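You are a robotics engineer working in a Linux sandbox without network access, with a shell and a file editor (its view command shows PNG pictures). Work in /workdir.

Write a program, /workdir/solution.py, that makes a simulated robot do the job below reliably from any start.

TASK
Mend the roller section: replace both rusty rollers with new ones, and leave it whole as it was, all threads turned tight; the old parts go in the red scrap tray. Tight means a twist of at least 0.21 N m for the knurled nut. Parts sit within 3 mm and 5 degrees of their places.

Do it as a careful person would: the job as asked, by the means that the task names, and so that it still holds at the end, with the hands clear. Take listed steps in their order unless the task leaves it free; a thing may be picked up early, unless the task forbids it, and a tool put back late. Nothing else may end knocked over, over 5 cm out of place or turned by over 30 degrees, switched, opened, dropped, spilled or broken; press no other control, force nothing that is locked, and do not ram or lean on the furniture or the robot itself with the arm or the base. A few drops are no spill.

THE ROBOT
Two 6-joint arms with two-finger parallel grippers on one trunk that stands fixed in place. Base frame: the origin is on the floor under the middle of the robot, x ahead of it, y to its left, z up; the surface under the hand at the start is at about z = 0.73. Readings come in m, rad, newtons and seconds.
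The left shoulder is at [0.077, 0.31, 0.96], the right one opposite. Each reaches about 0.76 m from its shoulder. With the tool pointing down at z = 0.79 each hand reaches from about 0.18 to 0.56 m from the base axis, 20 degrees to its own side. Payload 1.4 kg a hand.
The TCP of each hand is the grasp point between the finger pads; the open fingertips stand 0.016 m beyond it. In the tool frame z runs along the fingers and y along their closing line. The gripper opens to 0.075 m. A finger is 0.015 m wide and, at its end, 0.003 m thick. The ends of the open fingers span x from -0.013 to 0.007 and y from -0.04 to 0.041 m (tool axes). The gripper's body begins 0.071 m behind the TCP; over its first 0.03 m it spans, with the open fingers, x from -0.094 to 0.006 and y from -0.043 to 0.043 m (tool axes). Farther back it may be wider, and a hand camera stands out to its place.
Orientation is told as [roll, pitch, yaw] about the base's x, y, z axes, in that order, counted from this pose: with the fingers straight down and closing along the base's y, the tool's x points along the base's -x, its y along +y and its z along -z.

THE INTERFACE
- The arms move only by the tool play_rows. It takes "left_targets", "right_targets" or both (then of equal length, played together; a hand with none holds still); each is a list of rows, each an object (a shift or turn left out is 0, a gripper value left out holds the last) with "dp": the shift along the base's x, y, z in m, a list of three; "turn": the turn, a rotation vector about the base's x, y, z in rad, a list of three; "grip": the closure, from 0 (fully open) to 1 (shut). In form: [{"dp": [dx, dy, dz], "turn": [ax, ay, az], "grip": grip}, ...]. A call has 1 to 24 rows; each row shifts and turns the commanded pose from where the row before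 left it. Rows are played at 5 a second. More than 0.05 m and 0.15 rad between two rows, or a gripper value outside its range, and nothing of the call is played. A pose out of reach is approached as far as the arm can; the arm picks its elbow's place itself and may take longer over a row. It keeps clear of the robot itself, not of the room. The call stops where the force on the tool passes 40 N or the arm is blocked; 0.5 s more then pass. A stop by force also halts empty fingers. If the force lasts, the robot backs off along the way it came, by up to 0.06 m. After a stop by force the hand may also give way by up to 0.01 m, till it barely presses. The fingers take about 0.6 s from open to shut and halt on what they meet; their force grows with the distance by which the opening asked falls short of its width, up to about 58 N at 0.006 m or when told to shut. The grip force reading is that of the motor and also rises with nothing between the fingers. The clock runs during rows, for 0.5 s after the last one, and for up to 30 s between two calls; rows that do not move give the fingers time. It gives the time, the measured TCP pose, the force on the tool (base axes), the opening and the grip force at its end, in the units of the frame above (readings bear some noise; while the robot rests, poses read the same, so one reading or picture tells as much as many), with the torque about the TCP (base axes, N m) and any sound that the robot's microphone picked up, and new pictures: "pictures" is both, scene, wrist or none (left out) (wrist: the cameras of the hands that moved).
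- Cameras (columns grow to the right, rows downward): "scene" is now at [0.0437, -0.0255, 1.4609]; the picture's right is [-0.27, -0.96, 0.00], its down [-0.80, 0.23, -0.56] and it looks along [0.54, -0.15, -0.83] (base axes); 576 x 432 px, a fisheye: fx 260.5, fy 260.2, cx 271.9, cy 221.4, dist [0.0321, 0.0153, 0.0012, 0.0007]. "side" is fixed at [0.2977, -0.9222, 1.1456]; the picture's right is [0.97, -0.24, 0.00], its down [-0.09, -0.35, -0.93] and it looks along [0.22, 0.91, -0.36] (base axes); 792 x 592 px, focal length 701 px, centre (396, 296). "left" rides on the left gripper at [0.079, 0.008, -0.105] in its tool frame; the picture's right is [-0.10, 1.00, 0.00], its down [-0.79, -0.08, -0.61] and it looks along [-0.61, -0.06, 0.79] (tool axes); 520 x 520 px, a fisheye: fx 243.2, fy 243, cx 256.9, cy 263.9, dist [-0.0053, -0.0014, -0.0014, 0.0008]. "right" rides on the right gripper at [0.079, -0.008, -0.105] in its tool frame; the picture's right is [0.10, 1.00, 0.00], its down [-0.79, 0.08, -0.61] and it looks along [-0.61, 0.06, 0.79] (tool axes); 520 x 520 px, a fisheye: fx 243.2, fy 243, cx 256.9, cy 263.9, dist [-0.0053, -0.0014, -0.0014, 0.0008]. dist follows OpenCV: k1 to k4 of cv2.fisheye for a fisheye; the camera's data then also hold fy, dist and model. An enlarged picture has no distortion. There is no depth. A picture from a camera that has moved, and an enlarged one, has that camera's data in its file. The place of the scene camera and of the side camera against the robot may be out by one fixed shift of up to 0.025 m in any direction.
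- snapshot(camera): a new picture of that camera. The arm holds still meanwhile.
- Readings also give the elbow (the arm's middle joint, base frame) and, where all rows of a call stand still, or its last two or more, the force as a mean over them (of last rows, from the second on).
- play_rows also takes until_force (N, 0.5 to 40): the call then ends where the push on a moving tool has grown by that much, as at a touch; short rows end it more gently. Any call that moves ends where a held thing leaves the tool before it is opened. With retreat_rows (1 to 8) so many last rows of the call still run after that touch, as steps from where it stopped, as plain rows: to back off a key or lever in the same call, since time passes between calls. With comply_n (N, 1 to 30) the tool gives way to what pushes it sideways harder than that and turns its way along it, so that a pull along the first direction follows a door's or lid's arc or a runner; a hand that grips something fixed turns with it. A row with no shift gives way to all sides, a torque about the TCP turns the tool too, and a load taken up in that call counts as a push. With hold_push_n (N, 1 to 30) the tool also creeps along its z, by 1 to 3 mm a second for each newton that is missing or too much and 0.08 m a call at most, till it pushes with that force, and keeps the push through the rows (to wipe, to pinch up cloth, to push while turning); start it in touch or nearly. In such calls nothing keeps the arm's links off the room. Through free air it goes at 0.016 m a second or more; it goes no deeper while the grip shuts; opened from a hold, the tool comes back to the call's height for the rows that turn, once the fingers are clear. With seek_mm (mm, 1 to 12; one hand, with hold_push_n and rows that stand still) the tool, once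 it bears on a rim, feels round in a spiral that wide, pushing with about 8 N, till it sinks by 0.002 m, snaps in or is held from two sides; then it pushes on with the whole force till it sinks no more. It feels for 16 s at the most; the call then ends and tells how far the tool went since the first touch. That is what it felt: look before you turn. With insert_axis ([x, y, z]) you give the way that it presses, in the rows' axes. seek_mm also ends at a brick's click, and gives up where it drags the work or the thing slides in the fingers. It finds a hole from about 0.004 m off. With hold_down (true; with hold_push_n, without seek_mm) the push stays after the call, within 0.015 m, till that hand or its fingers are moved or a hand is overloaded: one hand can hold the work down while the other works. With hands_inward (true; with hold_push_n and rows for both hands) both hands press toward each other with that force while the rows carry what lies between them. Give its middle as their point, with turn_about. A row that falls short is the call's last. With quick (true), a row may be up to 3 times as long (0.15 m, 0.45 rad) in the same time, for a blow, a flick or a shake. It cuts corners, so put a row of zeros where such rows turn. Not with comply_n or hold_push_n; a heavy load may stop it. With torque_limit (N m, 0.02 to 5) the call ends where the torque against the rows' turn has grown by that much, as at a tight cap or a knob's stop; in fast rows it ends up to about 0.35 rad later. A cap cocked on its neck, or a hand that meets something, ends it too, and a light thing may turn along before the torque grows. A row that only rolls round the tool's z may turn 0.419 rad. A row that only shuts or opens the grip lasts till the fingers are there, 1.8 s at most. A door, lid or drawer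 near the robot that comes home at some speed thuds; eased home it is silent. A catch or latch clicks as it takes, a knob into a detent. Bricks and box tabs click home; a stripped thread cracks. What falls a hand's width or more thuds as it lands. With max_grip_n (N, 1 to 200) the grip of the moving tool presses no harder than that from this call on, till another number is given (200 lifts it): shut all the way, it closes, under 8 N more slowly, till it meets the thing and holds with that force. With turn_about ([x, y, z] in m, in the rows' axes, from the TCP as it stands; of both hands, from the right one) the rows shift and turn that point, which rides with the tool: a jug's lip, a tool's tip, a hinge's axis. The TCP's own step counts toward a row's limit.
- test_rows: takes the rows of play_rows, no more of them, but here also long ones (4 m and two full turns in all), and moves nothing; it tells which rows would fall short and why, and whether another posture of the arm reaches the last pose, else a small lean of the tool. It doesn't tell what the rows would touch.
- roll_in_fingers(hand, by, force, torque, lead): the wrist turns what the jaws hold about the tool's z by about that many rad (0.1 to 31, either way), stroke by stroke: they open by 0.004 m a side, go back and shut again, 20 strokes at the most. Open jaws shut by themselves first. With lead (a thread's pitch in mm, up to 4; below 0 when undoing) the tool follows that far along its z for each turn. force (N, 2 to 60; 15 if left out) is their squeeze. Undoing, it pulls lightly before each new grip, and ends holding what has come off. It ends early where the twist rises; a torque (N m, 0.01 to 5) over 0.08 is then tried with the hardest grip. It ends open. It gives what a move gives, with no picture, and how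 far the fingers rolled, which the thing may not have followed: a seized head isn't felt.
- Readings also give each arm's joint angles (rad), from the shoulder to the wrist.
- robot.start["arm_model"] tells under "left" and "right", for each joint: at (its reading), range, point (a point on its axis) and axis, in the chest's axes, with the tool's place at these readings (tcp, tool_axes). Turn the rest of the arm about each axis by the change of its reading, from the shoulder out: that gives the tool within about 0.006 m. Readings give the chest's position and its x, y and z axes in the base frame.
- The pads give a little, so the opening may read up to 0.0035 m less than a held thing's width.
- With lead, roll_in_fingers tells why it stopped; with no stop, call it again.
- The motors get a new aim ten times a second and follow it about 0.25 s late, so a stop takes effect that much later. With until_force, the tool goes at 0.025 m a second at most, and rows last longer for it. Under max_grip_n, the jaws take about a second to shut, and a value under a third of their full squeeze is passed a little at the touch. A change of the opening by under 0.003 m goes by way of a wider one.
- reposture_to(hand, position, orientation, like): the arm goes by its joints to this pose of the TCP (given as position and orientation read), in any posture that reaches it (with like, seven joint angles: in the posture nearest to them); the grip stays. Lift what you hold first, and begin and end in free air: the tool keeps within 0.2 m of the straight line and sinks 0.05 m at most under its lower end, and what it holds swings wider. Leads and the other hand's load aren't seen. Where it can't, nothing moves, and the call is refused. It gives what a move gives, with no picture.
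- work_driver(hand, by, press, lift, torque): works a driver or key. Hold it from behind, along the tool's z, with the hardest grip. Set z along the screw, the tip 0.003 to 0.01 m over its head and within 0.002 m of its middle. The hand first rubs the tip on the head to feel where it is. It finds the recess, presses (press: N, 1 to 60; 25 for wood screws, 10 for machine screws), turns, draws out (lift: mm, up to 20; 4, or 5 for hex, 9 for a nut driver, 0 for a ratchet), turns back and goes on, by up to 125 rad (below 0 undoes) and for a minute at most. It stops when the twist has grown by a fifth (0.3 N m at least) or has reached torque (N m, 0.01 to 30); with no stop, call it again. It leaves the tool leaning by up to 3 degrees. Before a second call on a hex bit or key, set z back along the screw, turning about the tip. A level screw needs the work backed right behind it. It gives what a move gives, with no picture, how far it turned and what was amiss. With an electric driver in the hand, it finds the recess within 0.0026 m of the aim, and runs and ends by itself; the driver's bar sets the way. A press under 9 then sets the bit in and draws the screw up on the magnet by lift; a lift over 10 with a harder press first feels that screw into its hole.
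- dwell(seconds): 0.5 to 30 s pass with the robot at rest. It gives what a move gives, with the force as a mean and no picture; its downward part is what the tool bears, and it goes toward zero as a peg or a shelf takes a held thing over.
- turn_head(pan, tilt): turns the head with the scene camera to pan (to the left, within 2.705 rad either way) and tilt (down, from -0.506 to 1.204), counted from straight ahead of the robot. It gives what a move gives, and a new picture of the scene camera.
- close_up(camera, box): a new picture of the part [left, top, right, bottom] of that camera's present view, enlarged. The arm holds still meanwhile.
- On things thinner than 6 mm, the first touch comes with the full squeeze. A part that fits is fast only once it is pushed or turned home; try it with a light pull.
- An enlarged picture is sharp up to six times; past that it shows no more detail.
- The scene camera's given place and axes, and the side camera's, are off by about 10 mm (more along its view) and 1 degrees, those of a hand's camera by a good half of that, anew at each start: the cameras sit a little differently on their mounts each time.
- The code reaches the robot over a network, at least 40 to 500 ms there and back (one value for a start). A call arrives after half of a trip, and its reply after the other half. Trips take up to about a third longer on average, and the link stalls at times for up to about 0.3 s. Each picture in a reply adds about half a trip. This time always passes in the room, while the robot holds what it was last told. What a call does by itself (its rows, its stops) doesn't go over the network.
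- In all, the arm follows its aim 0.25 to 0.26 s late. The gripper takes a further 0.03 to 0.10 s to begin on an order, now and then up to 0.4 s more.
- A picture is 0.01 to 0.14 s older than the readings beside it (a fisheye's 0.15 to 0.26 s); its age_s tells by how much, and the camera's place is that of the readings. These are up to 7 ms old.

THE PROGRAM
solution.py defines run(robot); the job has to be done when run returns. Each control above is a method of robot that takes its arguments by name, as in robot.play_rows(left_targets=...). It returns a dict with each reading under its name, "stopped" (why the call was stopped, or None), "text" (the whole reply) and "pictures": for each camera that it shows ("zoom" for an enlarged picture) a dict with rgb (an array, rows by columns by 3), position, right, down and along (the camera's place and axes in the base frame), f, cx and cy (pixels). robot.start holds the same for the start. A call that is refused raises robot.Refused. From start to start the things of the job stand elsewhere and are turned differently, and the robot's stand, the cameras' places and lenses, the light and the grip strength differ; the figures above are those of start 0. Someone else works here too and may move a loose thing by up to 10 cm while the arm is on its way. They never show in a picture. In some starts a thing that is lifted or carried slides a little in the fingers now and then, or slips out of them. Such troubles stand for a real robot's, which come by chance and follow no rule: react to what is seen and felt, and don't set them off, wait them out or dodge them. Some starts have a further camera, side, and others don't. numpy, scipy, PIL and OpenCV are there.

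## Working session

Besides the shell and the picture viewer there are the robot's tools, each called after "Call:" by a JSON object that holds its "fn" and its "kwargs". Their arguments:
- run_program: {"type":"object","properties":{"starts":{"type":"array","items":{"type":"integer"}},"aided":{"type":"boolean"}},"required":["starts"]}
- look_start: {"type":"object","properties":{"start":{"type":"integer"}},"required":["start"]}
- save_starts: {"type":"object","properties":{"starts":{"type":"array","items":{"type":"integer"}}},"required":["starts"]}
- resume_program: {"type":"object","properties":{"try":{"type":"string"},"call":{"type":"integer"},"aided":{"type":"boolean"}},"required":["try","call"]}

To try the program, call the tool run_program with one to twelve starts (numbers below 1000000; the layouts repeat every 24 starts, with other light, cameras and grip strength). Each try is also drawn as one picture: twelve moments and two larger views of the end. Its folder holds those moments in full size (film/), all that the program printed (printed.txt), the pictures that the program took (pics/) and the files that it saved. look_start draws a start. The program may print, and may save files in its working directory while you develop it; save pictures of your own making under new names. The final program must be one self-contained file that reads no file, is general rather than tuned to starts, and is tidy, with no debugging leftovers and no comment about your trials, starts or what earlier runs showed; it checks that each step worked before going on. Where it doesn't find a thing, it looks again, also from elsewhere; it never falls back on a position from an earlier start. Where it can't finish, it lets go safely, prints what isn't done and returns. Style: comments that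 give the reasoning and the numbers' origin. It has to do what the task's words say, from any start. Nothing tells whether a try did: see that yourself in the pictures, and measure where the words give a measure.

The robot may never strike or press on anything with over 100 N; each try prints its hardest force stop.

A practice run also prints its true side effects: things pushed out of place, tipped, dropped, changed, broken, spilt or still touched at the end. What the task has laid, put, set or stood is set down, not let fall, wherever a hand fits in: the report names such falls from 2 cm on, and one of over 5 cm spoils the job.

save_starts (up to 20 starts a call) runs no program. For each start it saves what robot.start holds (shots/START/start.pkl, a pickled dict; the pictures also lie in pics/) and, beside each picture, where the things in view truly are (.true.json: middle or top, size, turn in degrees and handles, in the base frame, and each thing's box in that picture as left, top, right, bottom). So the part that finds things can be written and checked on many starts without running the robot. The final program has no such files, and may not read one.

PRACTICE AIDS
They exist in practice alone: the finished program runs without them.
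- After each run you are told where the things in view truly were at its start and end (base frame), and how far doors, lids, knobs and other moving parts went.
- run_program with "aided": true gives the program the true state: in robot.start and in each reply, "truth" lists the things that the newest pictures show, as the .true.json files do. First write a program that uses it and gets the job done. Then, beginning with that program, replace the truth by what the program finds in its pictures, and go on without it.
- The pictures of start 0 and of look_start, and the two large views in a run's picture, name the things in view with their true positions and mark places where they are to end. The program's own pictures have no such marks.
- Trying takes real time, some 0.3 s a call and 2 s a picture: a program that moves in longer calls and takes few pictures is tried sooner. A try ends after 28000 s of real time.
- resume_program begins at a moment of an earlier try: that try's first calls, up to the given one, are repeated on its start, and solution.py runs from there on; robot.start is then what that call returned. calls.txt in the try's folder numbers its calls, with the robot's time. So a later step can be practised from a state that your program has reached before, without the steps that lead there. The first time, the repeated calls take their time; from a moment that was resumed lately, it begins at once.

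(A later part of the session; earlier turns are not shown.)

```bash
cd /workdir; cat src/p10_geom.py src/p15_parts.py src/p17_grip.py
```

```text
import functools

import cv2
import numpy as np
from scipy.spatial import ConvexHull
from scipy.spatial.transform import Rotation

X, Y, Z = np.eye(3)
DOWN = np.diag([-1.0, 1.0, -1.0])


def rot(vector):
    return Rotation.from_rotvec(vector).as_matrix()


def rotvec(matrix):
    return Rotation.from_matrix(matrix).as_rotvec()


def pose(position=(0, 0, 0), axes=None):
    """A rigid placement as a 4 x 4 matrix."""
    T = np.eye(4)
    T[:3, 3] = position
    if axes is not None:
        T[:3, :3] = axes
    return T


def turned(vector):
    return pose(axes=rot(vector))


def inv(T):
    return pose(-T[:3, :3].T @ T[:3, 3], T[:3, :3].T)


def apply(T, points):
    return np.asarray(points) @ T[:3, :3].T + T[:3, 3]


def unit(v):
    return v / np.maximum(np.linalg.norm(v, axis=-1, keepdims=True), 1e-12)


def moved(T, twist, about=None):
    """T shifted by twist[:3] and turned by twist[3:] about a point (its own origin if none is given)."""
    about = T[:3, 3] if about is None else np.asarray(about)
    R = rot(twist[3:])
    return pose(about + twist[:3] + R @ (T[:3, 3] - about), R @ T[:3, :3])


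def between(A, B):
    """The twist that takes A to B."""
    return np.r_[B[:3, 3] - A[:3, 3], rotvec(B[:3, :3] @ A[:3, :3].T)]


def wrap(angle, period=2 * np.pi):
    return (angle + period / 2) % period - period / 2


def heading(v):
    return np.arctan2(v[1], v[0])


def tool_axes(yaw, lean=0.0):
    """The tool pointing down, leant so that its tip is ahead of the wrist, then turned about the vertical."""
    return rot(Z * yaw) @ rot(-Y * lean) @ DOWN


class View:
    """A picture with its lens. T places the camera in the base frame."""

    def __init__(self, picture):
        self.rgb = np.asarray(picture["rgb"], np.float32)
        axes = np.column_stack([picture[k] for k in ("right", "down", "along")])
        self.T = pose(picture["position"], Rotation.from_matrix(axes).as_matrix())
        self.f = np.array([picture["f"], picture.get("fy", picture["f"])], float)
        self.c = np.array([picture["cx"], picture["cy"]], float)
        self.dist = np.asarray(picture["dist"], float) if picture.get("model") == "fisheye" else None

    def bend(self, angle):
        a2 = angle * angle
        k = self.dist
        return angle * (1 + a2 * (k[0] + a2 * (k[1] + a2 * (k[2] + a2 * k[3]))))

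    def project(self, points):
        p = (np.asarray(points) - self.T[:3, 3]) @ self.T[:3, :3]
        if self.dist is None:
            return p[..., :2] / np.maximum(p[..., 2:], 1e-6) * self.f + self.c
        r = np.maximum(np.hypot(p[..., 0], p[..., 1]), 1e-9)
        return p[..., :2] * (self.bend(np.arctan2(r, p[..., 2])) / r)[..., None] * self.f + self.c

    def rays(self, pixels):
        m = (np.asarray(pixels, float) - self.c) / self.f
        if self.dist is None:
            return unit(np.concatenate([m, np.ones_like(m[..., :1])], -1)) @ self.T[:3, :3].T
        r = np.maximum(np.linalg.norm(m, axis=-1, keepdims=True), 1e-9)
        angle = r.copy()
        for _ in range(6):
            angle *= r / self.bend(angle)
        return np.concatenate([m / r * np.sin(angle), np.cos(angle)], -1) @ self.T[:3, :3].T

    def on_level(self, pixels, z):
        d = self.rays(pixels)
        return self.T[:3, 3] + d * ((z - self.T[2, 3]) / d[..., 2:])

    def shows(self, pixels, margin=3):
        h, w = self.rgb.shape[:2]
        u, v = pixels[..., 0], pixels[..., 1]
        inside = (u > margin) & (u < w - 1 - margin) & (v > margin) & (v < h - 1 - margin)
        if self.dist is not None:
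            # The picture's round border lies about half its width from the centre.
            inside &= np.linalg.norm(pixels - self.c, axis=-1) < 0.505 * w - margin
        return inside

    def sample(self, pixels, image=None):
        """Colours at an n x m x 2 array of places."""
        return cv2.remap(self.rgb if image is None else image, pixels.astype(np.float32), None, cv2.INTER_LINEAR,
                         borderMode=cv2.BORDER_REPLICATE)


class Block:
    """A convex solid, given by its corners."""

    def __init__(self, corners, stuff, traced=True):
        self.corners = np.asarray(corners, float)
        self.stuff, self.traced = stuff, traced
        planes = ConvexHull(self.corners).equations
        self.planes = planes[np.unique(planes.round(5), axis=0, return_index=True)[1]]
        on = np.abs(self.corners @ self.planes[:, :3].T + self.planes[:, 3]) < 1e-6
        self.edges = [(i, j, on[i] & on[j]) for i in range(len(on)) for j in range(i) if (on[i] & on[j]).sum() > 1]

    def hit(self, eye, rays):
        height = self.planes[:, :3] @ eye + self.planes[:, 3]
        slope = rays @ self.planes[:, :3].T
        t = -height / np.where(np.abs(slope) < 1e-12, 1e-12, slope)
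        enter = np.where(slope < 0, t, -np.inf).max(1)
        leave = np.where(slope < 0, np.inf, t).min(1)
        return np.where((enter < leave) & (enter > 0), enter, np.inf)

    def distance(self, points):
        """Never more than the true distance, and below zero inside."""
        return (points @ self.planes[:, :3].T + self.planes[:, 3]).max(1)

    def outline(self, eye, pitch):
        """Pieces of the edges that face the eye, as (points, tangents), one point for each `pitch` radians."""
        facing = self.planes[:, :3] @ eye + self.planes[:, 3] > 0
        return [stretch(self.corners[i], self.corners[j], eye, pitch) for i, j, faces in self.edges
                if (faces & facing).any()]


class Drum:
    """A round solid from a to b."""

    def __init__(self, a, b, radius, stuff, traced=True):
        self.a, self.b, self.radius = np.asarray(a, float), np.asarray(b, float), radius
        self.stuff, self.traced = stuff, traced
        self.length = np.linalg.norm(self.b - self.a)
        self.axis = (self.b - self.a) / self.length
        self.corners = np.array([end + side * radius * np.sqrt(1 - self.axis ** 2)
                                 for end in (self.a, self.b) for side in (-1, 1)])

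    def distance(self, points):
        along = (points - self.a) @ self.axis
        across = np.linalg.norm(points - self.a - along[:, None] * self.axis, axis=1) - self.radius
        beyond = np.abs(along - self.length / 2) - self.length / 2
        return np.where((across > 0) & (beyond > 0), np.hypot(across, beyond), np.maximum(across, beyond))

    def hit(self, eye, rays):
        e = eye - self.a
        e_along, r_along = e @ self.axis, rays @ self.axis
        e_across, r_across = e - e_along * self.axis, rays - r_along[:, None] * self.axis
        a = np.maximum((r_across ** 2).sum(1), 1e-12)
        b = r_across @ e_across
        square = b * b - a * (e_across @ e_across - self.radius ** 2)
        root = np.sqrt(np.maximum(square, 0))
        r_along = np.where(np.abs(r_along) < 1e-12, 1e-12, r_along)
        t0, t1 = -e_along / r_along, (self.length - e_along) / r_along
        enter = np.maximum((-b - root) / a, np.minimum(t0, t1))
        leave = np.minimum((-b + root) / a, np.maximum(t0, t1))
        return np.where((square > 0) & (enter < leave) & (enter > 0), enter, np.inf)

    def outline(self, eye, pitch):
        e = eye - self.a
        across = e - (e @ self.axis) * self.axis
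        e1 = unit(across + 1e-9)
        e2 = np.cross(self.axis, e1)
        pieces = []
        for end in (self.a, self.b):
            count = int(np.clip(2 * np.pi * self.radius / np.linalg.norm(eye - end) / pitch, 12, 160))
            angle = (np.arange(count)[:, None] + 0.5) * 2 * np.pi / count
            pieces.append((end + self.radius * (np.cos(angle) * e1 + np.sin(angle) * e2),
                           np.cos(angle) * e2 - np.sin(angle) * e1))
        cos = self.radius / max(np.linalg.norm(across), 1e-9)
        if cos < 1 and self.length > 0.001:
            for side in (-1, 1):
                out = self.radius * (cos * e1 + side * np.sqrt(1 - cos * cos) * e2)
                pieces.append(stretch(self.a + out, self.b + out, eye, pitch))
        return pieces


def stretch(a, b, eye, pitch):
    angle = np.arccos(np.clip(unit(a - eye) @ unit(b - eye), -1, 1))
    count = max(1, int(angle / pitch))
    share = (np.arange(count)[:, None] + 0.5) / count
    return a + share * (b - a), np.tile(unit(b - a), (count, 1))


def box(xs, ys, zs, stuff, traced=True):
    return Block([(x, y, z) for x in xs for y in ys for z in zs], stuff, traced)


class Body:
    """Solids that move as one; T places them in the base frame."""

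    def __init__(self, solids, T):
        self.solids, self.T = solids, T
        corners = np.vstack([solid.corners for solid in solids])
        self.low, self.high = corners.min(0), corners.max(0)

    def at(self, T):
        return Body(self.solids, T)


def clearance(poses, balls, bodies, horizon=0.03):
    """For each pose, the least gap between the balls (x, y, z, radius) that it carries and the bodies."""
    points = (np.einsum("nij,bj->nbi", poses[:, :3, :3], balls[:, :3]) + poses[:, None, :3, 3]).reshape(-1, 3)
    radii = np.tile(balls[:, 3], len(poses))
    gaps = np.full(len(points), horizon)
    for body in bodies:
        local = apply(inv(body.T), points)
        near = np.flatnonzero(np.maximum(body.low - local, local - body.high).max(1) < radii + horizon)
        for solid in body.solids if len(near) else ():
            gaps[near] = np.minimum(gaps[near], solid.distance(local[near]) - radii[near])
    return gaps.reshape(len(poses), len(balls)).min(1)


# Sizes in m, measured in enlarged pictures of the hand cameras. The section's own axes are u along the rollers
# and away from the robot, v along the bars and z up from the table. A bar or roller lies along its own x.
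TABLE_Z = 0.73
RAIL_U = 0.093
RAIL_TOP = 0.05
SLOT_V = (-0.105, -0.035, 0.035, 0.105)
AXLE_Z = 0.044
PIN_V = 0.145
PIN_TOP = 0.06
STUD_TOP = 0.08
BAR_HEIGHT = 0.018
KNOB_Z = 0.014
ROLLER_SEATS = [pose((0, v, AXLE_Z)) for v in SLOT_V]
BAR_SEATS = [pose((u, 0, RAIL_TOP + BAR_HEIGHT / 2), rot(Z * np.pi / 2)) for u in (-RAIL_U, RAIL_U)]
NUT_SEATS = [pose((u, 0, RAIL_TOP + BAR_HEIGHT + KNOB_Z)) for u in (-RAIL_U, RAIL_U)]


def frame_solids():
    """The rails' tops shine, while their upright faces mirror the table and show no edge against it."""
    solids = [box((-0.085, 0.085), (side * 0.1215, side * 0.16), (0, 0.004), STEEL) for side in (-1, 1)]
    cuts = [-0.16] + [v + side * 0.007 for v in SLOT_V for side in (-1, 1)] + [0.16]
    for u in (-RAIL_U, RAIL_U):
        us = u - 0.008, u + 0.008
        solids.append(box(us, (-0.16, 0.16), (0, RAIL_TOP - 0.0003), MIRROR, False))
        solids += [box(us, vs, (RAIL_TOP - 0.0003, RAIL_TOP), STEEL) for vs in zip(cuts[::2], cuts[1::2])]
        solids.append(Drum((u, 0, RAIL_TOP), (u, 0, STUD_TOP), 0.004, MIRROR, False))
        solids += [Drum((u, v, RAIL_TOP), (u, v, PIN_TOP), 0.003, MIRROR, False) for v in (-PIN_V, PIN_V)]
    return solids


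def bar_solids():
    top = BAR_HEIGHT / 2
    return [box((-0.16, 0.16), (-0.008, 0.008), (-top, top), YELLOW)] + [
        Drum((x, 0, top - 0.001), (x, 0, top + 0.0001), radius, HOLE)
        for x, radius in ((-PIN_V, 0.0033), (0, 0.005), (PIN_V, 0.0033))]


def nut_solids():
    """The nut's origin is the middle of its knob; a brass collar lies under that."""
    return [Drum(-0.007 * Z, 0.007 * Z, 0.015, DARK), Drum(-KNOB_Z * Z, -0.007 * Z, 0.0075, MIRROR, False)]


def roller_solids(rusty):
    return [Drum(-0.079 * X, 0.079 * X, 0.02, RUST if rusty else STEEL),
            Drum(-0.0825 * X, 0.0825 * X, 0.0195, DARK if rusty else BLUE), Drum(-0.1 * X, 0.1 * X, 0.004, STEEL)]


def tray_solids():
    walls = [box((side * 0.119, side * 0.123), (-0.078, 0.078), (0, 0.045), RED) for side in (-1, 1)]
    walls += [box((-0.123, 0.123), (side * 0.074, side * 0.078), (0, 0.045), RED) for side in (-1, 1)]
    return walls + [box((-0.123, 0.123), (-0.078, 0.078), (0, 0.003), RED, False)]


def cradle_solids():
    return [box((-0.07, 0.07), (-0.075, 0.075), (0, 0.018), DARK)]


def leaflet_solids():
    """An A3 sheet on a stand that leans back by 27 degrees; its origin is the middle of its front edge."""
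    return [Block([(x, y, z) for x, z in ((0, 0), (0.135, 0.265), (0.19, 0)) for y in (-0.21, 0.21)], MIRROR, False)]


# A finger is a wedge with these cross sections in the tool frame: z, its two bounds in x, and its thickness.
FINGER = np.array([(0.016, -0.008, 0.0047, 0.0031), (-0.0135, -0.0293, 0.0063, 0.0071),
                   (-0.05, -0.0525, 0.0073, 0.0211)])
FULL_OPENING = 0.075
ROOM = Body([box((-1, 2), (-2, 2), (TABLE_Z - 0.1, TABLE_Z), TABLE, False),
             box((-0.1, 0.16), (-0.45, 0.45), (0.8, 0.895), DARK, False)], np.eye(4))


def hand_solids(width):
    solids = [box((-0.096, 0.008), (-0.045 - width / 4, 0.045 + width / 4), (-0.2, -0.0502), HAND, False)]
    for side in (-1, 1):
        for pair in zip(FINGER, FINGER[1:]):
            solids.append(Block([(x, side * (width / 2 + y), z) for z, x0, x1, thick in pair
                                 for x in (x0, x1) for y in (0.0004, thick)], HAND))
    return solids


def hand_balls(width):
    """Balls that fill the fingers, the gripper's body, the wrist and the camera on its stalk."""
    balls = []
    for z in (0.0145, 0.009, 0.002, -0.006, -0.015, -0.026, -0.038, -0.05):
        x0, x1, thick = (np.interp(-z, -FINGER[:, 0], FINGER[:, k]) for k in (1, 2, 3))
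        r = thick / 2
        balls += [(x, side * (width / 2 + r), z, r) for side in (-1, 1) for x in np.linspace(x0 + r, x1 - r, 3)]
    balls += [(x, y, -0.086, 0.017) for x in np.linspace(-0.079, -0.009, 3) for y in np.linspace(-0.036, 0.036, 3)]
    balls += [(-0.044, 0, z, 0.045) for z in (-0.12, -0.17, -0.23)]
    balls += [(0.083, 0, -0.111, 0.021), (0.055, 0, -0.118, 0.012), (0.025, 0, -0.122, 0.012)]
    return np.array(balls)


def hold(pitch, reach, offset=0.0, tilt=0.0, yaw=0.0):
    """The tool in a thing's axes. The fingertips pass the thing's x axis by `reach` at `offset` from its middle,
    and the tool leans along that axis by `pitch` and across it by `tilt` (degrees)."""
    pitch, tilt, yaw = np.radians([pitch, tilt, yaw])
    # The pad's middle lies 3 mm beside the tool's axis.
    return pose(offset * X, rot(X * tilt) @ tool_axes(yaw, pitch)) @ pose((0.003, 0, reach - FINGER[0, 0]))


class Grip:
    """How a sort of thing is held: its `holds` with a cost for each, the turns that leave it `alike`, its `size`
    between the fingers and their `opening` around it, its weight (N), the `lift` that takes it clear of its
    seat, how far it may `slide` in the hand (m, degrees; tool axes), and balls that fill it."""

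    def __init__(self, solids, holds, alike, size, opening, weight, lift, slide, balls):
        poses, costs = (np.array(column) for column in zip(*holds))
        clear = clearance(poses, hand_balls(opening), [Body(solids, np.eye(4))]) > 0.004
        self.holds, self.costs, self.alike = poses[clear], costs[clear], np.array(alike)
        self.size, self.opening, self.weight, self.lift, self.slide = size, opening, weight, lift, slide
        self.balls = np.array(balls)
        self.span = np.max(self.balls[:, 0] + self.balls[:, 3])

    def fits(self, width):
        """Whether shut fingers at this width hold such a thing; the pads give, so it reads up to 3.5 mm too thin."""
        return -0.0045 < width - self.size < 0.004


# An upright hold in the middle is the surest; a leaning one, or one off the middle, only adds reach.
NUT_GRIP = Grip(nut_solids(), [(hold(lean, 0.007), (lean / 25) ** 2) for lean in (0, 10, 20, 28, 35, 42)],
                [turned(Z * a) for a in np.radians(np.arange(0, 360, 15))],
                0.03, 0.052, 0.4, 0.016, ((0.003, 0.001, 0.0015), (0.5, 3, 0)), [(0, 0, 0, 0.016)])
BAR_GRIP = Grip(bar_solids(),
                [(hold(pitch, 0.006 - abs(pitch) / 8000 - abs(tilt) / 4000, offset, tilt, yaw),
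                  (pitch / 25) ** 2 + (tilt / 8) ** 2 + (offset / 0.04) ** 2)
                 for pitch in (-25, -12, 0, 12, 25) for tilt in range(-24, 25, 4) for offset in (-0.04, 0, 0.04)
                 for yaw in (0, 180)],
                [np.eye(4)], 0.016, 0.036, 2.5, 0.042, ((0.006, 0.0015, 0.003), (7, 4, 1)),
                [(x, 0, 0, 0.01) for x in np.linspace(-0.15, 0.15, 21)])
ROLLER_GRIP = Grip(roller_solids(False),
                   [(hold(pitch, reach, offset), (pitch / 35) ** 2 + (offset / 0.04) ** 2 + (0.011 - reach) / 0.008)
                    for pitch in (-25, -12, 0, 15, 30, 40, 48) for reach in (0.0065, 0.011)
                    for offset in np.linspace(-0.066, 0.066, 7)],
                   [turned(X * a) @ turned(Z * b) for a in np.radians([0, -12, 12, -24, 24, -36, 36]) for b in (0, np.pi)],
                   0.04, 0.052, 2.5, 0.045, ((0.008, 0.0015, 0.004), (0, 5, 1.5)),
                   [(x, 0, 0, 0.02) for x in np.linspace(-0.066, 0.066, 9)] + [(x, 0, 0, 0.006) for x in (-0.094, 0.094)])
```

```bash
cd /workdir; cat src/p20_fit.py src/p25_find.py src/p30_kin.py
```

```text
# Typical colours of what the cameras see. Only their hue tells one edge from another, since light and exposure
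# vary; "dark" things are told by brightness, and bare steel mirrors anything, so it only has to differ.
TABLE, YELLOW, RUST, BLUE, STEEL, DARK, RED, HOLE, HAND, MIRROR = range(10)
COLOURS = np.array([(105, 150, 135), (230, 215, 80), (150, 85, 60), (40, 80, 170), (150, 152, 152), (40, 42, 48),
                    (200, 45, 45), (60, 50, 20), (35, 35, 33), (115, 140, 130)], float)


def edge_colour(a, b):
    """The direction in colour space of a step from stuff a to stuff b; zero where any step will do."""
    step = COLOURS[b] - COLOURS[a]
    dark = {a, b} & {DARK, HOLE, HAND}
    if dark and not {a, b} & {BLUE, RUST}:
        return unit(step)
    if {a, b} <= {TABLE, STEEL, MIRROR}:
        return np.zeros(3)
    return unit(step - step.mean())


EDGE_COLOURS = np.array([[edge_colour(a, b) for b in range(10)] for a in range(10)])


def cast(eye, rays, bodies):
    """For each ray: the distance to the first solid, its stuff, and the index of its body (-1 for the table)."""
    depth = np.full(len(rays), np.inf)
    stuff = np.full(len(rays), TABLE)
    owner = np.full(len(rays), -1)
    for index, body in enumerate(bodies):
        local_eye, local_rays = apply(inv(body.T), eye), rays @ body.T[:3, :3]
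        ends = (np.array([body.low - 1e-4, body.high + 1e-4])[:, None] - local_eye) / (local_rays + 1e-12)
        near = np.flatnonzero(ends.min(0).max(1) < ends.max(0).min(1))
        for solid in body.solids if len(near) else ():
            t = solid.hit(local_eye, local_rays[near])
            first = t < depth[near]
            depth[near[first]], stuff[near[first]], owner[near[first]] = t[first], solid.stuff, index
    return depth, stuff, owner


class Outline:
    """Points on those edges of the `traced` bodies that a view should show, and how they move in the picture
    when the bodies move by a twist about the point `about`."""

    def __init__(self, view, traced, others, about, spacing=3.5):
        eye = view.T[:3, 3]
        points, tangents = [], []
        for body in traced:
            local_eye = apply(inv(body.T), eye)
            for solid in body.solids:
                if solid.traced:
                    for p, t in solid.outline(local_eye, spacing / view.f[0]):
                        points.append(apply(body.T, p))
                        tangents.append(t @ body.T[:3, :3].T)
        points, tangents = np.vstack(points), np.vstack(tangents)
        keep = view.shows(view.project(points), 5) & ((points - eye) @ view.T[:3, 2] > 0.01)
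        points, tangents = points[keep], tangents[keep]
        pixels = view.project(points)
        along = unit(view.project(points + 1e-5 * tangents) - pixels)
        normals = np.column_stack([-along[:, 1], along[:, 0]])
        n = len(points)
        rays = np.vstack([unit(points - eye), view.rays(pixels - 1.5 * normals), view.rays(pixels + 1.5 * normals)])
        depth, stuff, owner = cast(eye, rays, list(traced) + list(others))
        reach = np.linalg.norm(points - eye, axis=1)
        before, after = stuff[n:2 * n], stuff[2 * n:]
        keep = depth[:n] > reach - 0.0006
        for side in (slice(n, 2 * n), slice(2 * n, None)):
            keep &= (owner[side] < len(traced)) | (depth[side] > reach - 0.002)
        # Within one stuff only a step in depth on bright steel gives an edge that can be counted on.
        gap = np.abs(np.minimum(depth[n:2 * n], 9) - np.minimum(depth[2 * n:], 9))
        keep &= (before != after) | ((before == STEEL) & (gap > 0.008))
        keep &= ~(np.isin(before, (DARK, HAND)) & np.isin(after, (DARK, HAND)))
        self.points, self.pixels, self.normals = points[keep], pixels[keep], normals[keep]
        self.stuffs = np.column_stack([before, after])[keep]
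        self.colours = EDGE_COLOURS[before[keep], after[keep]]
        self.free = ~self.colours.any(1)
        steps = [np.broadcast_to(a, self.points.shape) for a in (X, Y, Z)]
        steps += [np.cross(a, self.points - about) for a in (X, Y, Z)]
        self.flow = np.stack([(view.project(self.points + 1e-5 * s) - self.pixels) / 1e-5 for s in steps], -1)

    def __len__(self):
        return len(self.points)

    def strength(self, gradient):
        """How much a colour gradient (n x m x 3) looks like the edge expected at each point."""
        size = np.linalg.norm(gradient, axis=-1)
        agree = np.einsum("nmc,nc->nm", gradient, self.colours)
        return np.where(self.free[:, None], 0.5 * size, np.maximum(agree, 0)), size


def search(view, outline, root, rng):
    """The best of many twists drawn from a prior (`root` is a square root of its covariance). The picture is
    blurred at first and sharpened as the draws close in on the best ones."""
    pick = np.linspace(0, len(outline) - 1, min(len(outline), 260)).astype(int)
    pixels, normals, flow = outline.pixels[pick], outline.normals[pick], outline.flow[pick] @ root
    colours, free = outline.colours[pick], outline.free[pick]
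    spread = np.sqrt((flow ** 2).sum((1, 2)).mean())
    draws = rng.normal(size=(1500, root.shape[1]))
    draws[0] = 0
    blur = np.clip(spread / 4, 1.0, 6.0)
    width = 1.0
    for _ in range(5):
        image = cv2.GaussianBlur(view.rgb, (0, 0), blur)
        places = pixels[:, None] + np.einsum("nik,hk->nhi", flow, draws)
        offset = (blur + 0.5) * normals[:, None]
        step = view.sample(places + offset, image) - view.sample(places - offset, image)
        value = np.where(free[:, None], 0.3 * np.linalg.norm(step, axis=-1), np.einsum("nhc,nc->nh", step, colours))
        score = np.tanh(value / 35).mean(0) - 0.004 * (draws ** 2).sum(1)
        best = draws[np.argsort(-score)[:20]]
        width *= 0.5
        draws = np.vstack([best, best[rng.integers(0, 20, 500)] + width * rng.normal(size=(500, root.shape[1]))])
        blur = max(1.0, 0.65 * blur)
    return root @ best[0]


def match(view, outline, reach):
    """Offsets along the normals to the nearest good edges, and weights (zero where there is none)."""
    offsets = np.arange(-reach - 1.5, reach + 1.6, 0.5)
    along = np.column_stack([outline.normals[:, 1], -outline.normals[:, 0]])
    line = outline.pixels[:, None] + offsets[None, :, None] * outline.normals[:, None]
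    profile = sum(view.sample(line + side * along[:, None]) for side in (-1, 0, 1)) / 3
    strength, size = outline.strength((profile[:, 4:] - profile[:, :-4]) / 2)
    offsets = offsets[2:-2]
    peak = (size[:, 1:-1] >= size[:, :-2]) & (size[:, 1:-1] > size[:, 2:])
    merit = peak * np.tanh(strength[:, 1:-1] / 12) * np.exp(-0.5 * (offsets[1:-1] / (0.7 * reach)) ** 2)
    k = merit.argmax(1) + 1
    rows = np.arange(len(k))
    low, mid, high = size[rows, k - 1], size[rows, k], size[rows, k + 1]
    found = offsets[k] + 0.25 * (low - high) / np.minimum(low - 2 * mid + high, -1e-6)
    weight = np.tanh(strength[rows, k] / 12) * (merit.max(1) > 0.12)
    return np.where(weight > 0, found, 0), weight


def fit(view, traced, others, about, root, twist=None):
    """Moves the `traced` bodies as one until their edges lie on those of the picture, from a first twist or else
    from a search. Returns the motion, the share of the expected edges that were found there, and the information
    that the picture gave on the twist. The bodies themselves are left as they were."""

    def outline_at(twist):
        motion = moved(np.eye(4), twist, about)
        return Outline(view, [b.at(motion @ b.T) for b in traced], others, about + twist[:3])

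    lost = np.eye(4), 0.0, np.zeros((6, 6))
    if twist is None:
        outline = outline_at(np.zeros(6))
        if len(outline) < 12:
            return lost
        twist = search(view, outline, root, np.random.default_rng(0))
    state = np.linalg.lstsq(root, twist, rcond=None)[0]
    for reach in (5, 3, 2.5, 2):
        outline = outline_at(twist)
        if len(outline) < 12:
            return lost
        found, weight = match(view, outline, reach)
        slopes = np.einsum("ni,nik->nk", outline.normals, outline.flow)
        A = slopes @ root
        step = np.zeros(len(state))
        for scale in (reach / 2, reach / 3, reach / 4, reach / 5):
            # Neighbouring points err alike, so each counts as if it were good to 1.5 pixels only.
            w = weight / (1 + ((found - A @ step) / scale) ** 2) ** 2 / 1.5 ** 2
            step = np.linalg.solve((A.T * w) @ A + np.eye(len(state)), (A.T * w) @ found - state)
        state = state + step
        twist = root @ state
    near = np.abs(found - A @ step) < 1.0
    share = ((weight > 0.25) & near).mean()
    return moved(np.eye(4), twist, about), share, (slopes.T * w) @ slopes


def spread(shift, turn, T=np.eye(4)):
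    """The root of a prior with these standard deviations along and about the axes of T (m, degrees)."""
    sizes = np.r_[np.broadcast_to(shift, 3), np.radians(np.broadcast_to(turn, 3))]
    return np.kron(np.eye(2), T[:3, :3]) * sizes


@functools.lru_cache(6)
def colour_classes(view):
    """For each stuff, how much each pixel looks like it (0 to 1). Colours are taken against the green mat's,
    which cancels the camera's cast and exposure; the bounds are the ranges that the stuffs then cover."""
    log = np.log(view.rgb + 8)
    image = np.dstack([log[..., 0] - log[..., 1], log[..., 2] - log[..., 1], log.mean(-1)])
    # The mat is the greenest of the colours that cover much of the table in front of the robot.
    zone = np.mgrid[0.15:0.8:0.008, -0.7:0.8:0.008, TABLE_Z:1].reshape(3, -1).T
    pixels = view.project(zone)
    seen = view.sample(pixels[None], image)[0][view.shows(pixels) & ((zone - view.T[:3, 3]) @ view.T[:3, 2] > 0)]
    seen = np.vstack([seen[seen[:, 2] > 4.2], (-0.23, -0.03, 4.9)])
    counts, reds, blues = np.histogram2d(*seen.T[:2], (32, 20), ((-0.54, 0.1), (-0.2, 0.2)))
    counts = cv2.blur(counts, (3, 3))
    peaks = np.argwhere((counts == cv2.dilate(counts, np.ones((5, 5)))) & (counts >= 0.2 * counts.max()))
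    i, j = min(peaks, key=sum)
    mat = seen[np.abs(seen[:, :2] - (reds[i] + 0.01, blues[j] + 0.01)).max(1) < 0.05]
    red, blue, light = np.moveaxis(image - np.median(mat, 0).astype(np.float32), -1, 0)

    def within(a, low, high):
        return np.clip(0.5 + np.minimum(a - low, high - a) / 0.05, 0, 1)

    # In strong light the top of a bar is burnt out to white.
    burnt = (view.rgb[..., :2] > np.maximum(0.97 * view.rgb[..., :2].max((0, 1)), 225)).all(-1)
    return {TABLE: within(red, -0.09, 0.09) * within(blue, -0.09, 0.08),
            YELLOW: np.maximum(within(red, 0.14, 0.47) * within(blue, -9, -0.13), np.float32(0.8) * burnt),
            RUST: within(red, 0.46, 0.8) * within(blue, -0.5, -0.06),
            BLUE: within(red, -9, 0.05) * within(blue, 0.22, 9),
            STEEL: within(red, 0.08, 0.42) * within(blue, -0.15, 0.2) * within(light + 4 * (0.1 - blue), -0.25, 9),
            DARK: within(red, 0.05, 0.36) * within(blue + 0.12 * (light < -0.55), 0.07, 0.42) * within(light, -9, -0.12),
            RED: within(red - 2 * np.clip(-blue, -0.1, 0.1), 0.72, 9) * within(blue, -0.3, 0.3)}


class TopView:
    """A square of the level z as the views show it, later views over earlier ones. Each stuff's map runs from -1
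    (not that) to 1, and is 0 where the level is out of sight or behind one of the `known` bodies."""

    def __init__(self, views, z, centre, half, known=()):
        self.cell, self.z = max(0.002, half / 160), z
        steps = np.arange(-half, half, self.cell)
        self.points = np.stack(np.broadcast_arrays(centre[0] + steps, centre[1] + steps[:, None], z), -1)
        self.maps = {}
        for view in views:
            pixels = view.project(self.points)
            seen = view.shows(pixels) & ((self.points - view.T[:3, 3]) @ view.T[:3, 2] > 0.01)
            for stuff, image in colour_classes(view).items():
                self.maps[stuff] = np.where(seen, 2 * view.sample(pixels, image) - 1, self.maps.get(stuff, 0))
        eye = views[0].T[:3, 3]
        hidden = cast(eye, unit(self.points.reshape(-1, 3) - eye), known)[2].reshape(self.points.shape[:2]) >= 0
        hidden = cv2.dilate(hidden.astype(np.uint8), np.ones((3, 3))) > 0
        self.maps = {stuff: np.where(hidden, 0, m).astype(np.float32) for stuff, m in self.maps.items()}

    def matches(self, pattern, turns, count):
        """The best few places for a pattern of (stuff, weight, xs, ys) rectangles, as (score, pose)."""
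        size = int(max(np.hypot(np.abs(xs).max(), np.abs(ys).max()) for _, _, xs, ys in pattern) / self.cell) + 2
        gx, gy = np.meshgrid(*[np.arange(-size, size + 1) * self.cell] * 2)
        scores = []
        for yaw in turns:
            x, y = gx * np.cos(yaw) + gy * np.sin(yaw), gy * np.cos(yaw) - gx * np.sin(yaw)
            kernels = {}
            for stuff, weight, xs, ys in pattern:
                inside = (x >= min(xs)) & (x <= max(xs)) & (y >= min(ys)) & (y <= max(ys))
                kernels[stuff] = kernels.get(stuff, 0) + weight * inside / max(inside.sum(), 1)
            scores.append(sum(cv2.filter2D(self.maps[stuff], -1, kernel, borderType=cv2.BORDER_CONSTANT)
                              for stuff, kernel in kernels.items()))
        score, best = np.max(scores, 0), np.argmax(scores, 0)
        found = []
        for _ in range(count):
            i = np.unravel_index(score.argmax(), score.shape)
            T = pose(self.points[i], rot(Z * turns[best[i]]))
            found.append((score[i], T))
            score[np.all(np.abs(apply(inv(T), self.points)[..., :2]) < (0.6 * size * self.cell, 0.03), -1)] = -9
        return found


def patch(stuff, x, y, gap):
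    """A rectangle of one stuff with half sizes x and y, and other stuff around it from `gap` on."""
    return [(stuff, 0.5, (-x, x), (-y, y))] + [
        part for s in (-1, 1) for part in ((stuff, -0.18, (-x, x), (s * (y + gap), s * (y + gap + 0.012))),
                                           (stuff, -0.07, (s * (x + gap), s * (x + gap + 0.02)), (-y, y)))]


HALF_TURN = np.radians(np.arange(0, 180, 4))
FRAME_PATTERN = [(RUST, 0.3, (-0.07, 0.07), (-0.125, 0.125))] + [
    part for u in (-RAIL_U, RAIL_U) for part in ((YELLOW, 0.5, (u - 0.008, u + 0.008), (-0.16, 0.16)),
                                                 (YELLOW, -0.1, (u - 0.01, u + 0.01), (0.165, 0.2)),
                                                 (YELLOW, -0.1, (u - 0.01, u + 0.01), (-0.2, -0.165)))]
LEAFLET_PATTERN = [(TABLE, -0.4, (0, 0.03), (-0.21, 0.21)), (TABLE, 0.3, (-0.025, 0), (-0.21, 0.21)),
                   (TABLE, 0.15, (0, 0.03), (0.22, 0.26)), (TABLE, 0.15, (0, 0.03), (-0.26, -0.22))]


class Kind:
    """A sort of thing: its solids, its origin's height when it lies on the table, the level and pattern by which
    a top view shows it, how far (m, degrees; in its own axes) it may be from such a match, and how it is held or
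    by how much its `bed` raises what lies in it."""

    def __init__(self, name, solids, rest, level, pattern, doubt, grip=None, turns=HALF_TURN, bed=0.0):
        self.name, self.solids, self.rest, self.level = name, solids, rest, level
        self.pattern, self.doubt, self.grip, self.turns, self.bed = pattern, doubt, grip, turns, bed


ON_STUD = (0.0006, 0.0006, 0.003), (0.5, 0.5, 0)
ROLLER_DOUBT = (0.007, 0.004, 0.005), (0, 3, 3)
NEW_ROLLER_PATTERN = patch(STEEL, 0.076, 0.015, 0.009) + [(BLUE, -0.4, (-0.06, 0.06), (-0.015, 0.015))] + [
    (BLUE, 0.2, (s * 0.072, s * 0.098), (-0.018, 0.018)) for s in (-1, 1)]
NUT = Kind("nut", nut_solids(), KNOB_Z, 0.016, patch(DARK, 0.011, 0.011, 0.013),
           ((0.004, 0.004, 0.002), (1, 1, 0)), NUT_GRIP, [0.0])
BAR = Kind("bar", bar_solids(), BAR_HEIGHT / 2, 0.014, patch(YELLOW, 0.158, 0.008, 0.012),
           ((0.007, 0.004, 0.002), (0.5, 0.5, 2)), BAR_GRIP)
OLD_ROLLER = Kind("rusty roller", roller_solids(True), 0.02, 0.024, patch(RUST, 0.078, 0.018, 0.006), ROLLER_DOUBT,
                  ROLLER_GRIP)
NEW_ROLLER = Kind("new roller", roller_solids(False), 0.02, 0.026, NEW_ROLLER_PATTERN, ROLLER_DOUBT, ROLLER_GRIP)
TRAY = Kind("scrap tray", tray_solids(), 0, 0.025, patch(RED, 0.123, 0.078, 0.012),
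            ((0.008, 0.008, 0.0005), (0.3, 0.3, 3)), bed=0.003)
CRADLE = Kind("cradle", cradle_solids(), 0, 0.014, patch(DARK, 0.07, 0.075, 0.008),
              ((0.007, 0.007, 0.002), (0.5, 0.5, 4)), bed=0.008)


class Thing(Body):
    """A loose thing. It is `seated` while it is a part of the section, and `lost` while its place is unknown;
    a part's `home` is its pose in the whole section."""

    def __init__(self, kind, T, seated=False, lost=False):
        super().__init__(kind.solids, T)
        self.kind, self.seated, self.lost, self.home = kind, seated, lost, None


def showing(view, thing, others):
    """Of 400 places within a thing's bounds, the pixels at which the view should show its main stuff."""
    points = apply(thing.T, thing.low + np.random.default_rng(0).random((400, 3)) * (thing.high - thing.low))
    pixels = view.project(points)
    _, stuff, owner = cast(view.T[:3, 3], unit(points - view.T[:3, 3]), [thing, *others])
    return pixels[(owner == 0) & (stuff == thing.solids[0].stuff) & view.shows(pixels)]


def colour_share(view, thing, others):
    """The share of what the view should show of a thing that has its main colour; 0 if it shows too little."""
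    pixels = showing(view, thing, others)
    return view.sample(pixels[None], colour_classes(view)[thing.solids[0].stuff]).mean() if len(pixels) > 25 else 0.0


def refine(view, thing, others, doubt=None):
    """The thing's pose fitted to the view near where it is believed to be, and the share of its edges found
    there, which is 0 if it isn't there. The prior also allows for some error in the camera's place."""
    root = spread(*doubt, thing.T) if doubt else np.hstack([spread(*thing.kind.doubt, thing.T),
                                                            spread((0.003, 0.003, 0.0005), 0)[:, :3]])
    motion, share, _ = fit(view, [thing], others, thing.T[:3, 3], root)
    T = motion @ thing.T
    return T, share if share > 0.45 and colour_share(view, thing.at(T), others) > 0.45 else 0.0


def hunt(views, kind, known, beneath, centre, half, mat):
    """Where the views show a thing of this kind on the mat around a place, apart from the `known` bodies and
    maybe on those `beneath`; None unless a candidate's edges bear it out or its colours are beyond doubt."""
    top = TopView(views, TABLE_Z + kind.level, centre, half, known)
    best = 0.92, None
    for score, T in top.matches(kind.pattern, kind.turns, 4):
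        seeing = [view for view in views if view.shows(view.project(T[:3, 3]), 5)]
        if score < 0.2 or not seeing or not mat.holds(T[:3, 3]):
            continue
        beds = [b.kind.bed for b in beneath if np.all(np.abs(apply(inv(b.T), T[:3, 3])[:2]) < b.high[:2] - 0.01)]
        T[2, 3] = TABLE_Z + kind.rest + max(beds, default=0) * (kind.grip is not None)
        view = max(seeing, key=lambda v: v.f[0] * v.shows(v.project(apply(T, kind.solids[0].corners))).mean())
        fitted, share = refine(view, Thing(kind, T), known + beneath)
        if share:
            # The distance is the least sure part of a fit, and nothing sinks into what it lies on.
            ray = fitted[:3, 3] - view.T[:3, 3]
            T = pose(ray * max(0, T[2, 3] - fitted[2, 3]) / ray[2]) @ fitted
        if score + share > best[0]:
            best = score + share, T
    return best[1]


class Mat:
    """The green mat that the work lies on: its outline, and how far each place on it is from unknown things."""

    def __init__(self, views, centre, half):
        self.views, self.centre, self.half = views, centre, half
        top = TopView(views, TABLE_Z, centre, half)
        self.cell, self.points = top.cell, top.points
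        green = cv2.morphologyEx((top.maps[TABLE] > 0).astype(np.uint8), cv2.MORPH_OPEN, np.ones((3, 3)))
        _, labels, stats, _ = cv2.connectedComponentsWithStats(green)
        main = 1 + np.argmax(stats[1:, cv2.CC_STAT_AREA]) if len(stats) > 1 else 0
        self.hull = ConvexHull(self.points[labels == main][:, :2]).equations
        self.survey([])

    def holds(self, points):
        return (points[..., :2] @ self.hull[:, :2].T + self.hull[:, 2]).max(-1) < 0

    def survey(self, known):
        """What `known` bodies hide counts as free, since they are kept clear of by their own shapes."""
        seen = TopView(self.views, TABLE_Z, self.centre, self.half, known).maps[TABLE]
        free = cv2.morphologyEx((seen >= 0).astype(np.uint8), cv2.MORPH_CLOSE, np.ones((4, 4))) * self.holds(self.points)
        self.space = cv2.distanceTransform(free.astype(np.uint8), cv2.DIST_L2, 5) * self.cell

    def room(self, points):
        cells = np.round((points[..., :2] - self.points[0, 0, :2]) / self.cell).astype(int).clip(0, len(self.space) - 1)
        return self.space[cells[..., 1], cells[..., 0]]


class Chain:
    """The joints of one arm, from robot.start["arm_model"]: one about the vertical, three that pitch in the
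    arm's plane, and two that cross in the wrist."""

    def __init__(self, model, chest):
        self.used = [i for i, (low, high) in enumerate(model["range"]) if high > low]
        self.at, self.range, points, axes = (np.array(model[k], float)[self.used]
                                             for k in ("at", "range", "point", "axis"))
        self.points, self.axes = apply(chest, points), unit(axes) @ chest[:3, :3].T
        self.cross = np.array([np.cross(np.eye(3), a) for a in self.axes])
        self.tool = chest @ pose(model["tcp"], Rotation.from_matrix(np.transpose(model["tool_axes"])).as_matrix())
        self.upright, J, points = self.forward(np.zeros(6))
        self.upright_axes = J[3:].T
        wrist = points[4] + J[3:, 4] * ((points[5] - points[4]) @ J[3:, 4])
        self.wrist = apply(inv(self.upright), wrist)
        # In the arm's plane a point is a complex number, up + 1j * out, so that pitching multiplies it.
        self.base = points[0]
        self.links = np.diff([(p - self.base) @ (1j, 0, 1) for p in (self.base, *points[1:4], wrist)])
        self.straight = np.angle(self.links[1] / self.links[2])
        # The elbow's end is where it is nearly straight; the other joints stay a little inside their ranges.
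        self.limits = self.range.T + np.array([[0.01], [-0.01]])
        self.limits[0, 2] = self.straight + 0.15

    def forward(self, q):
        """The tool's pose, its twist for each joint, and a point on each joint's axis."""
        angle = (q - self.at)[:, None, None]
        turns = np.eye(3) + np.sin(angle) * self.cross + (1 - np.cos(angle)) * (self.cross @ self.cross)
        R, t = np.eye(3), np.zeros(3)
        points, axes = np.empty((6, 3)), np.empty((6, 3))
        for i in range(6):
            points[i], axes[i] = R @ self.points[i] + t, R @ self.axes[i]
            R = R @ turns[i]
            t = points[i] - R @ self.points[i]
        T = pose(t, R) @ self.tool
        return T, np.vstack([np.cross(axes, T[:3, 3] - points).T, axes.T]), points

    def backward(self, poses):
        """The angles, with the elbow up, for many poses; one that is too far gives a straight elbow."""
        wrist = poses[:, :3, :3] @ self.wrist + poses[:, :3, 3] - self.base
        swing = np.arctan2(wrist[:, 1], wrist[:, 0])
        R = rot(-swing[:, None] * Z) @ poses[:, :3, :3]
        pitch = np.arctan2(R[:, 0, 2], R[:, 2, 2]) % (2 * np.pi)
        q5 = np.arccos(np.clip(R[:, :, 2] @ self.upright[:3, 2], -1, 1))
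        rest = rot(-q5[:, None] * self.upright_axes[4]) @ rot(-pitch[:, None] * Y) @ R @ self.upright[:3, :3].T
        start, upper, lower, last = self.links
        span = wrist[:, 2] + 1j * np.hypot(wrist[:, 0], wrist[:, 1]) - start - last * np.exp(1j * pitch)
        cos = (np.abs(span) ** 2 - abs(upper) ** 2 - abs(lower) ** 2) / (2 * abs(upper) * abs(lower))
        q3 = self.straight + np.arccos(np.clip(cos, -1, 1))
        q2 = np.angle(span / (upper + lower * np.exp(1j * q3)))
        return np.column_stack([swing * self.upright_axes[0, 2], q2, q3, pitch - q2 - q3, q5,
                                rotvec(rest) @ self.upright_axes[5]])

    def room(self, q):
        """How far (rad) each joint is from its nearer end."""
        return np.minimum(q - self.limits[0], self.limits[1] - q)
```

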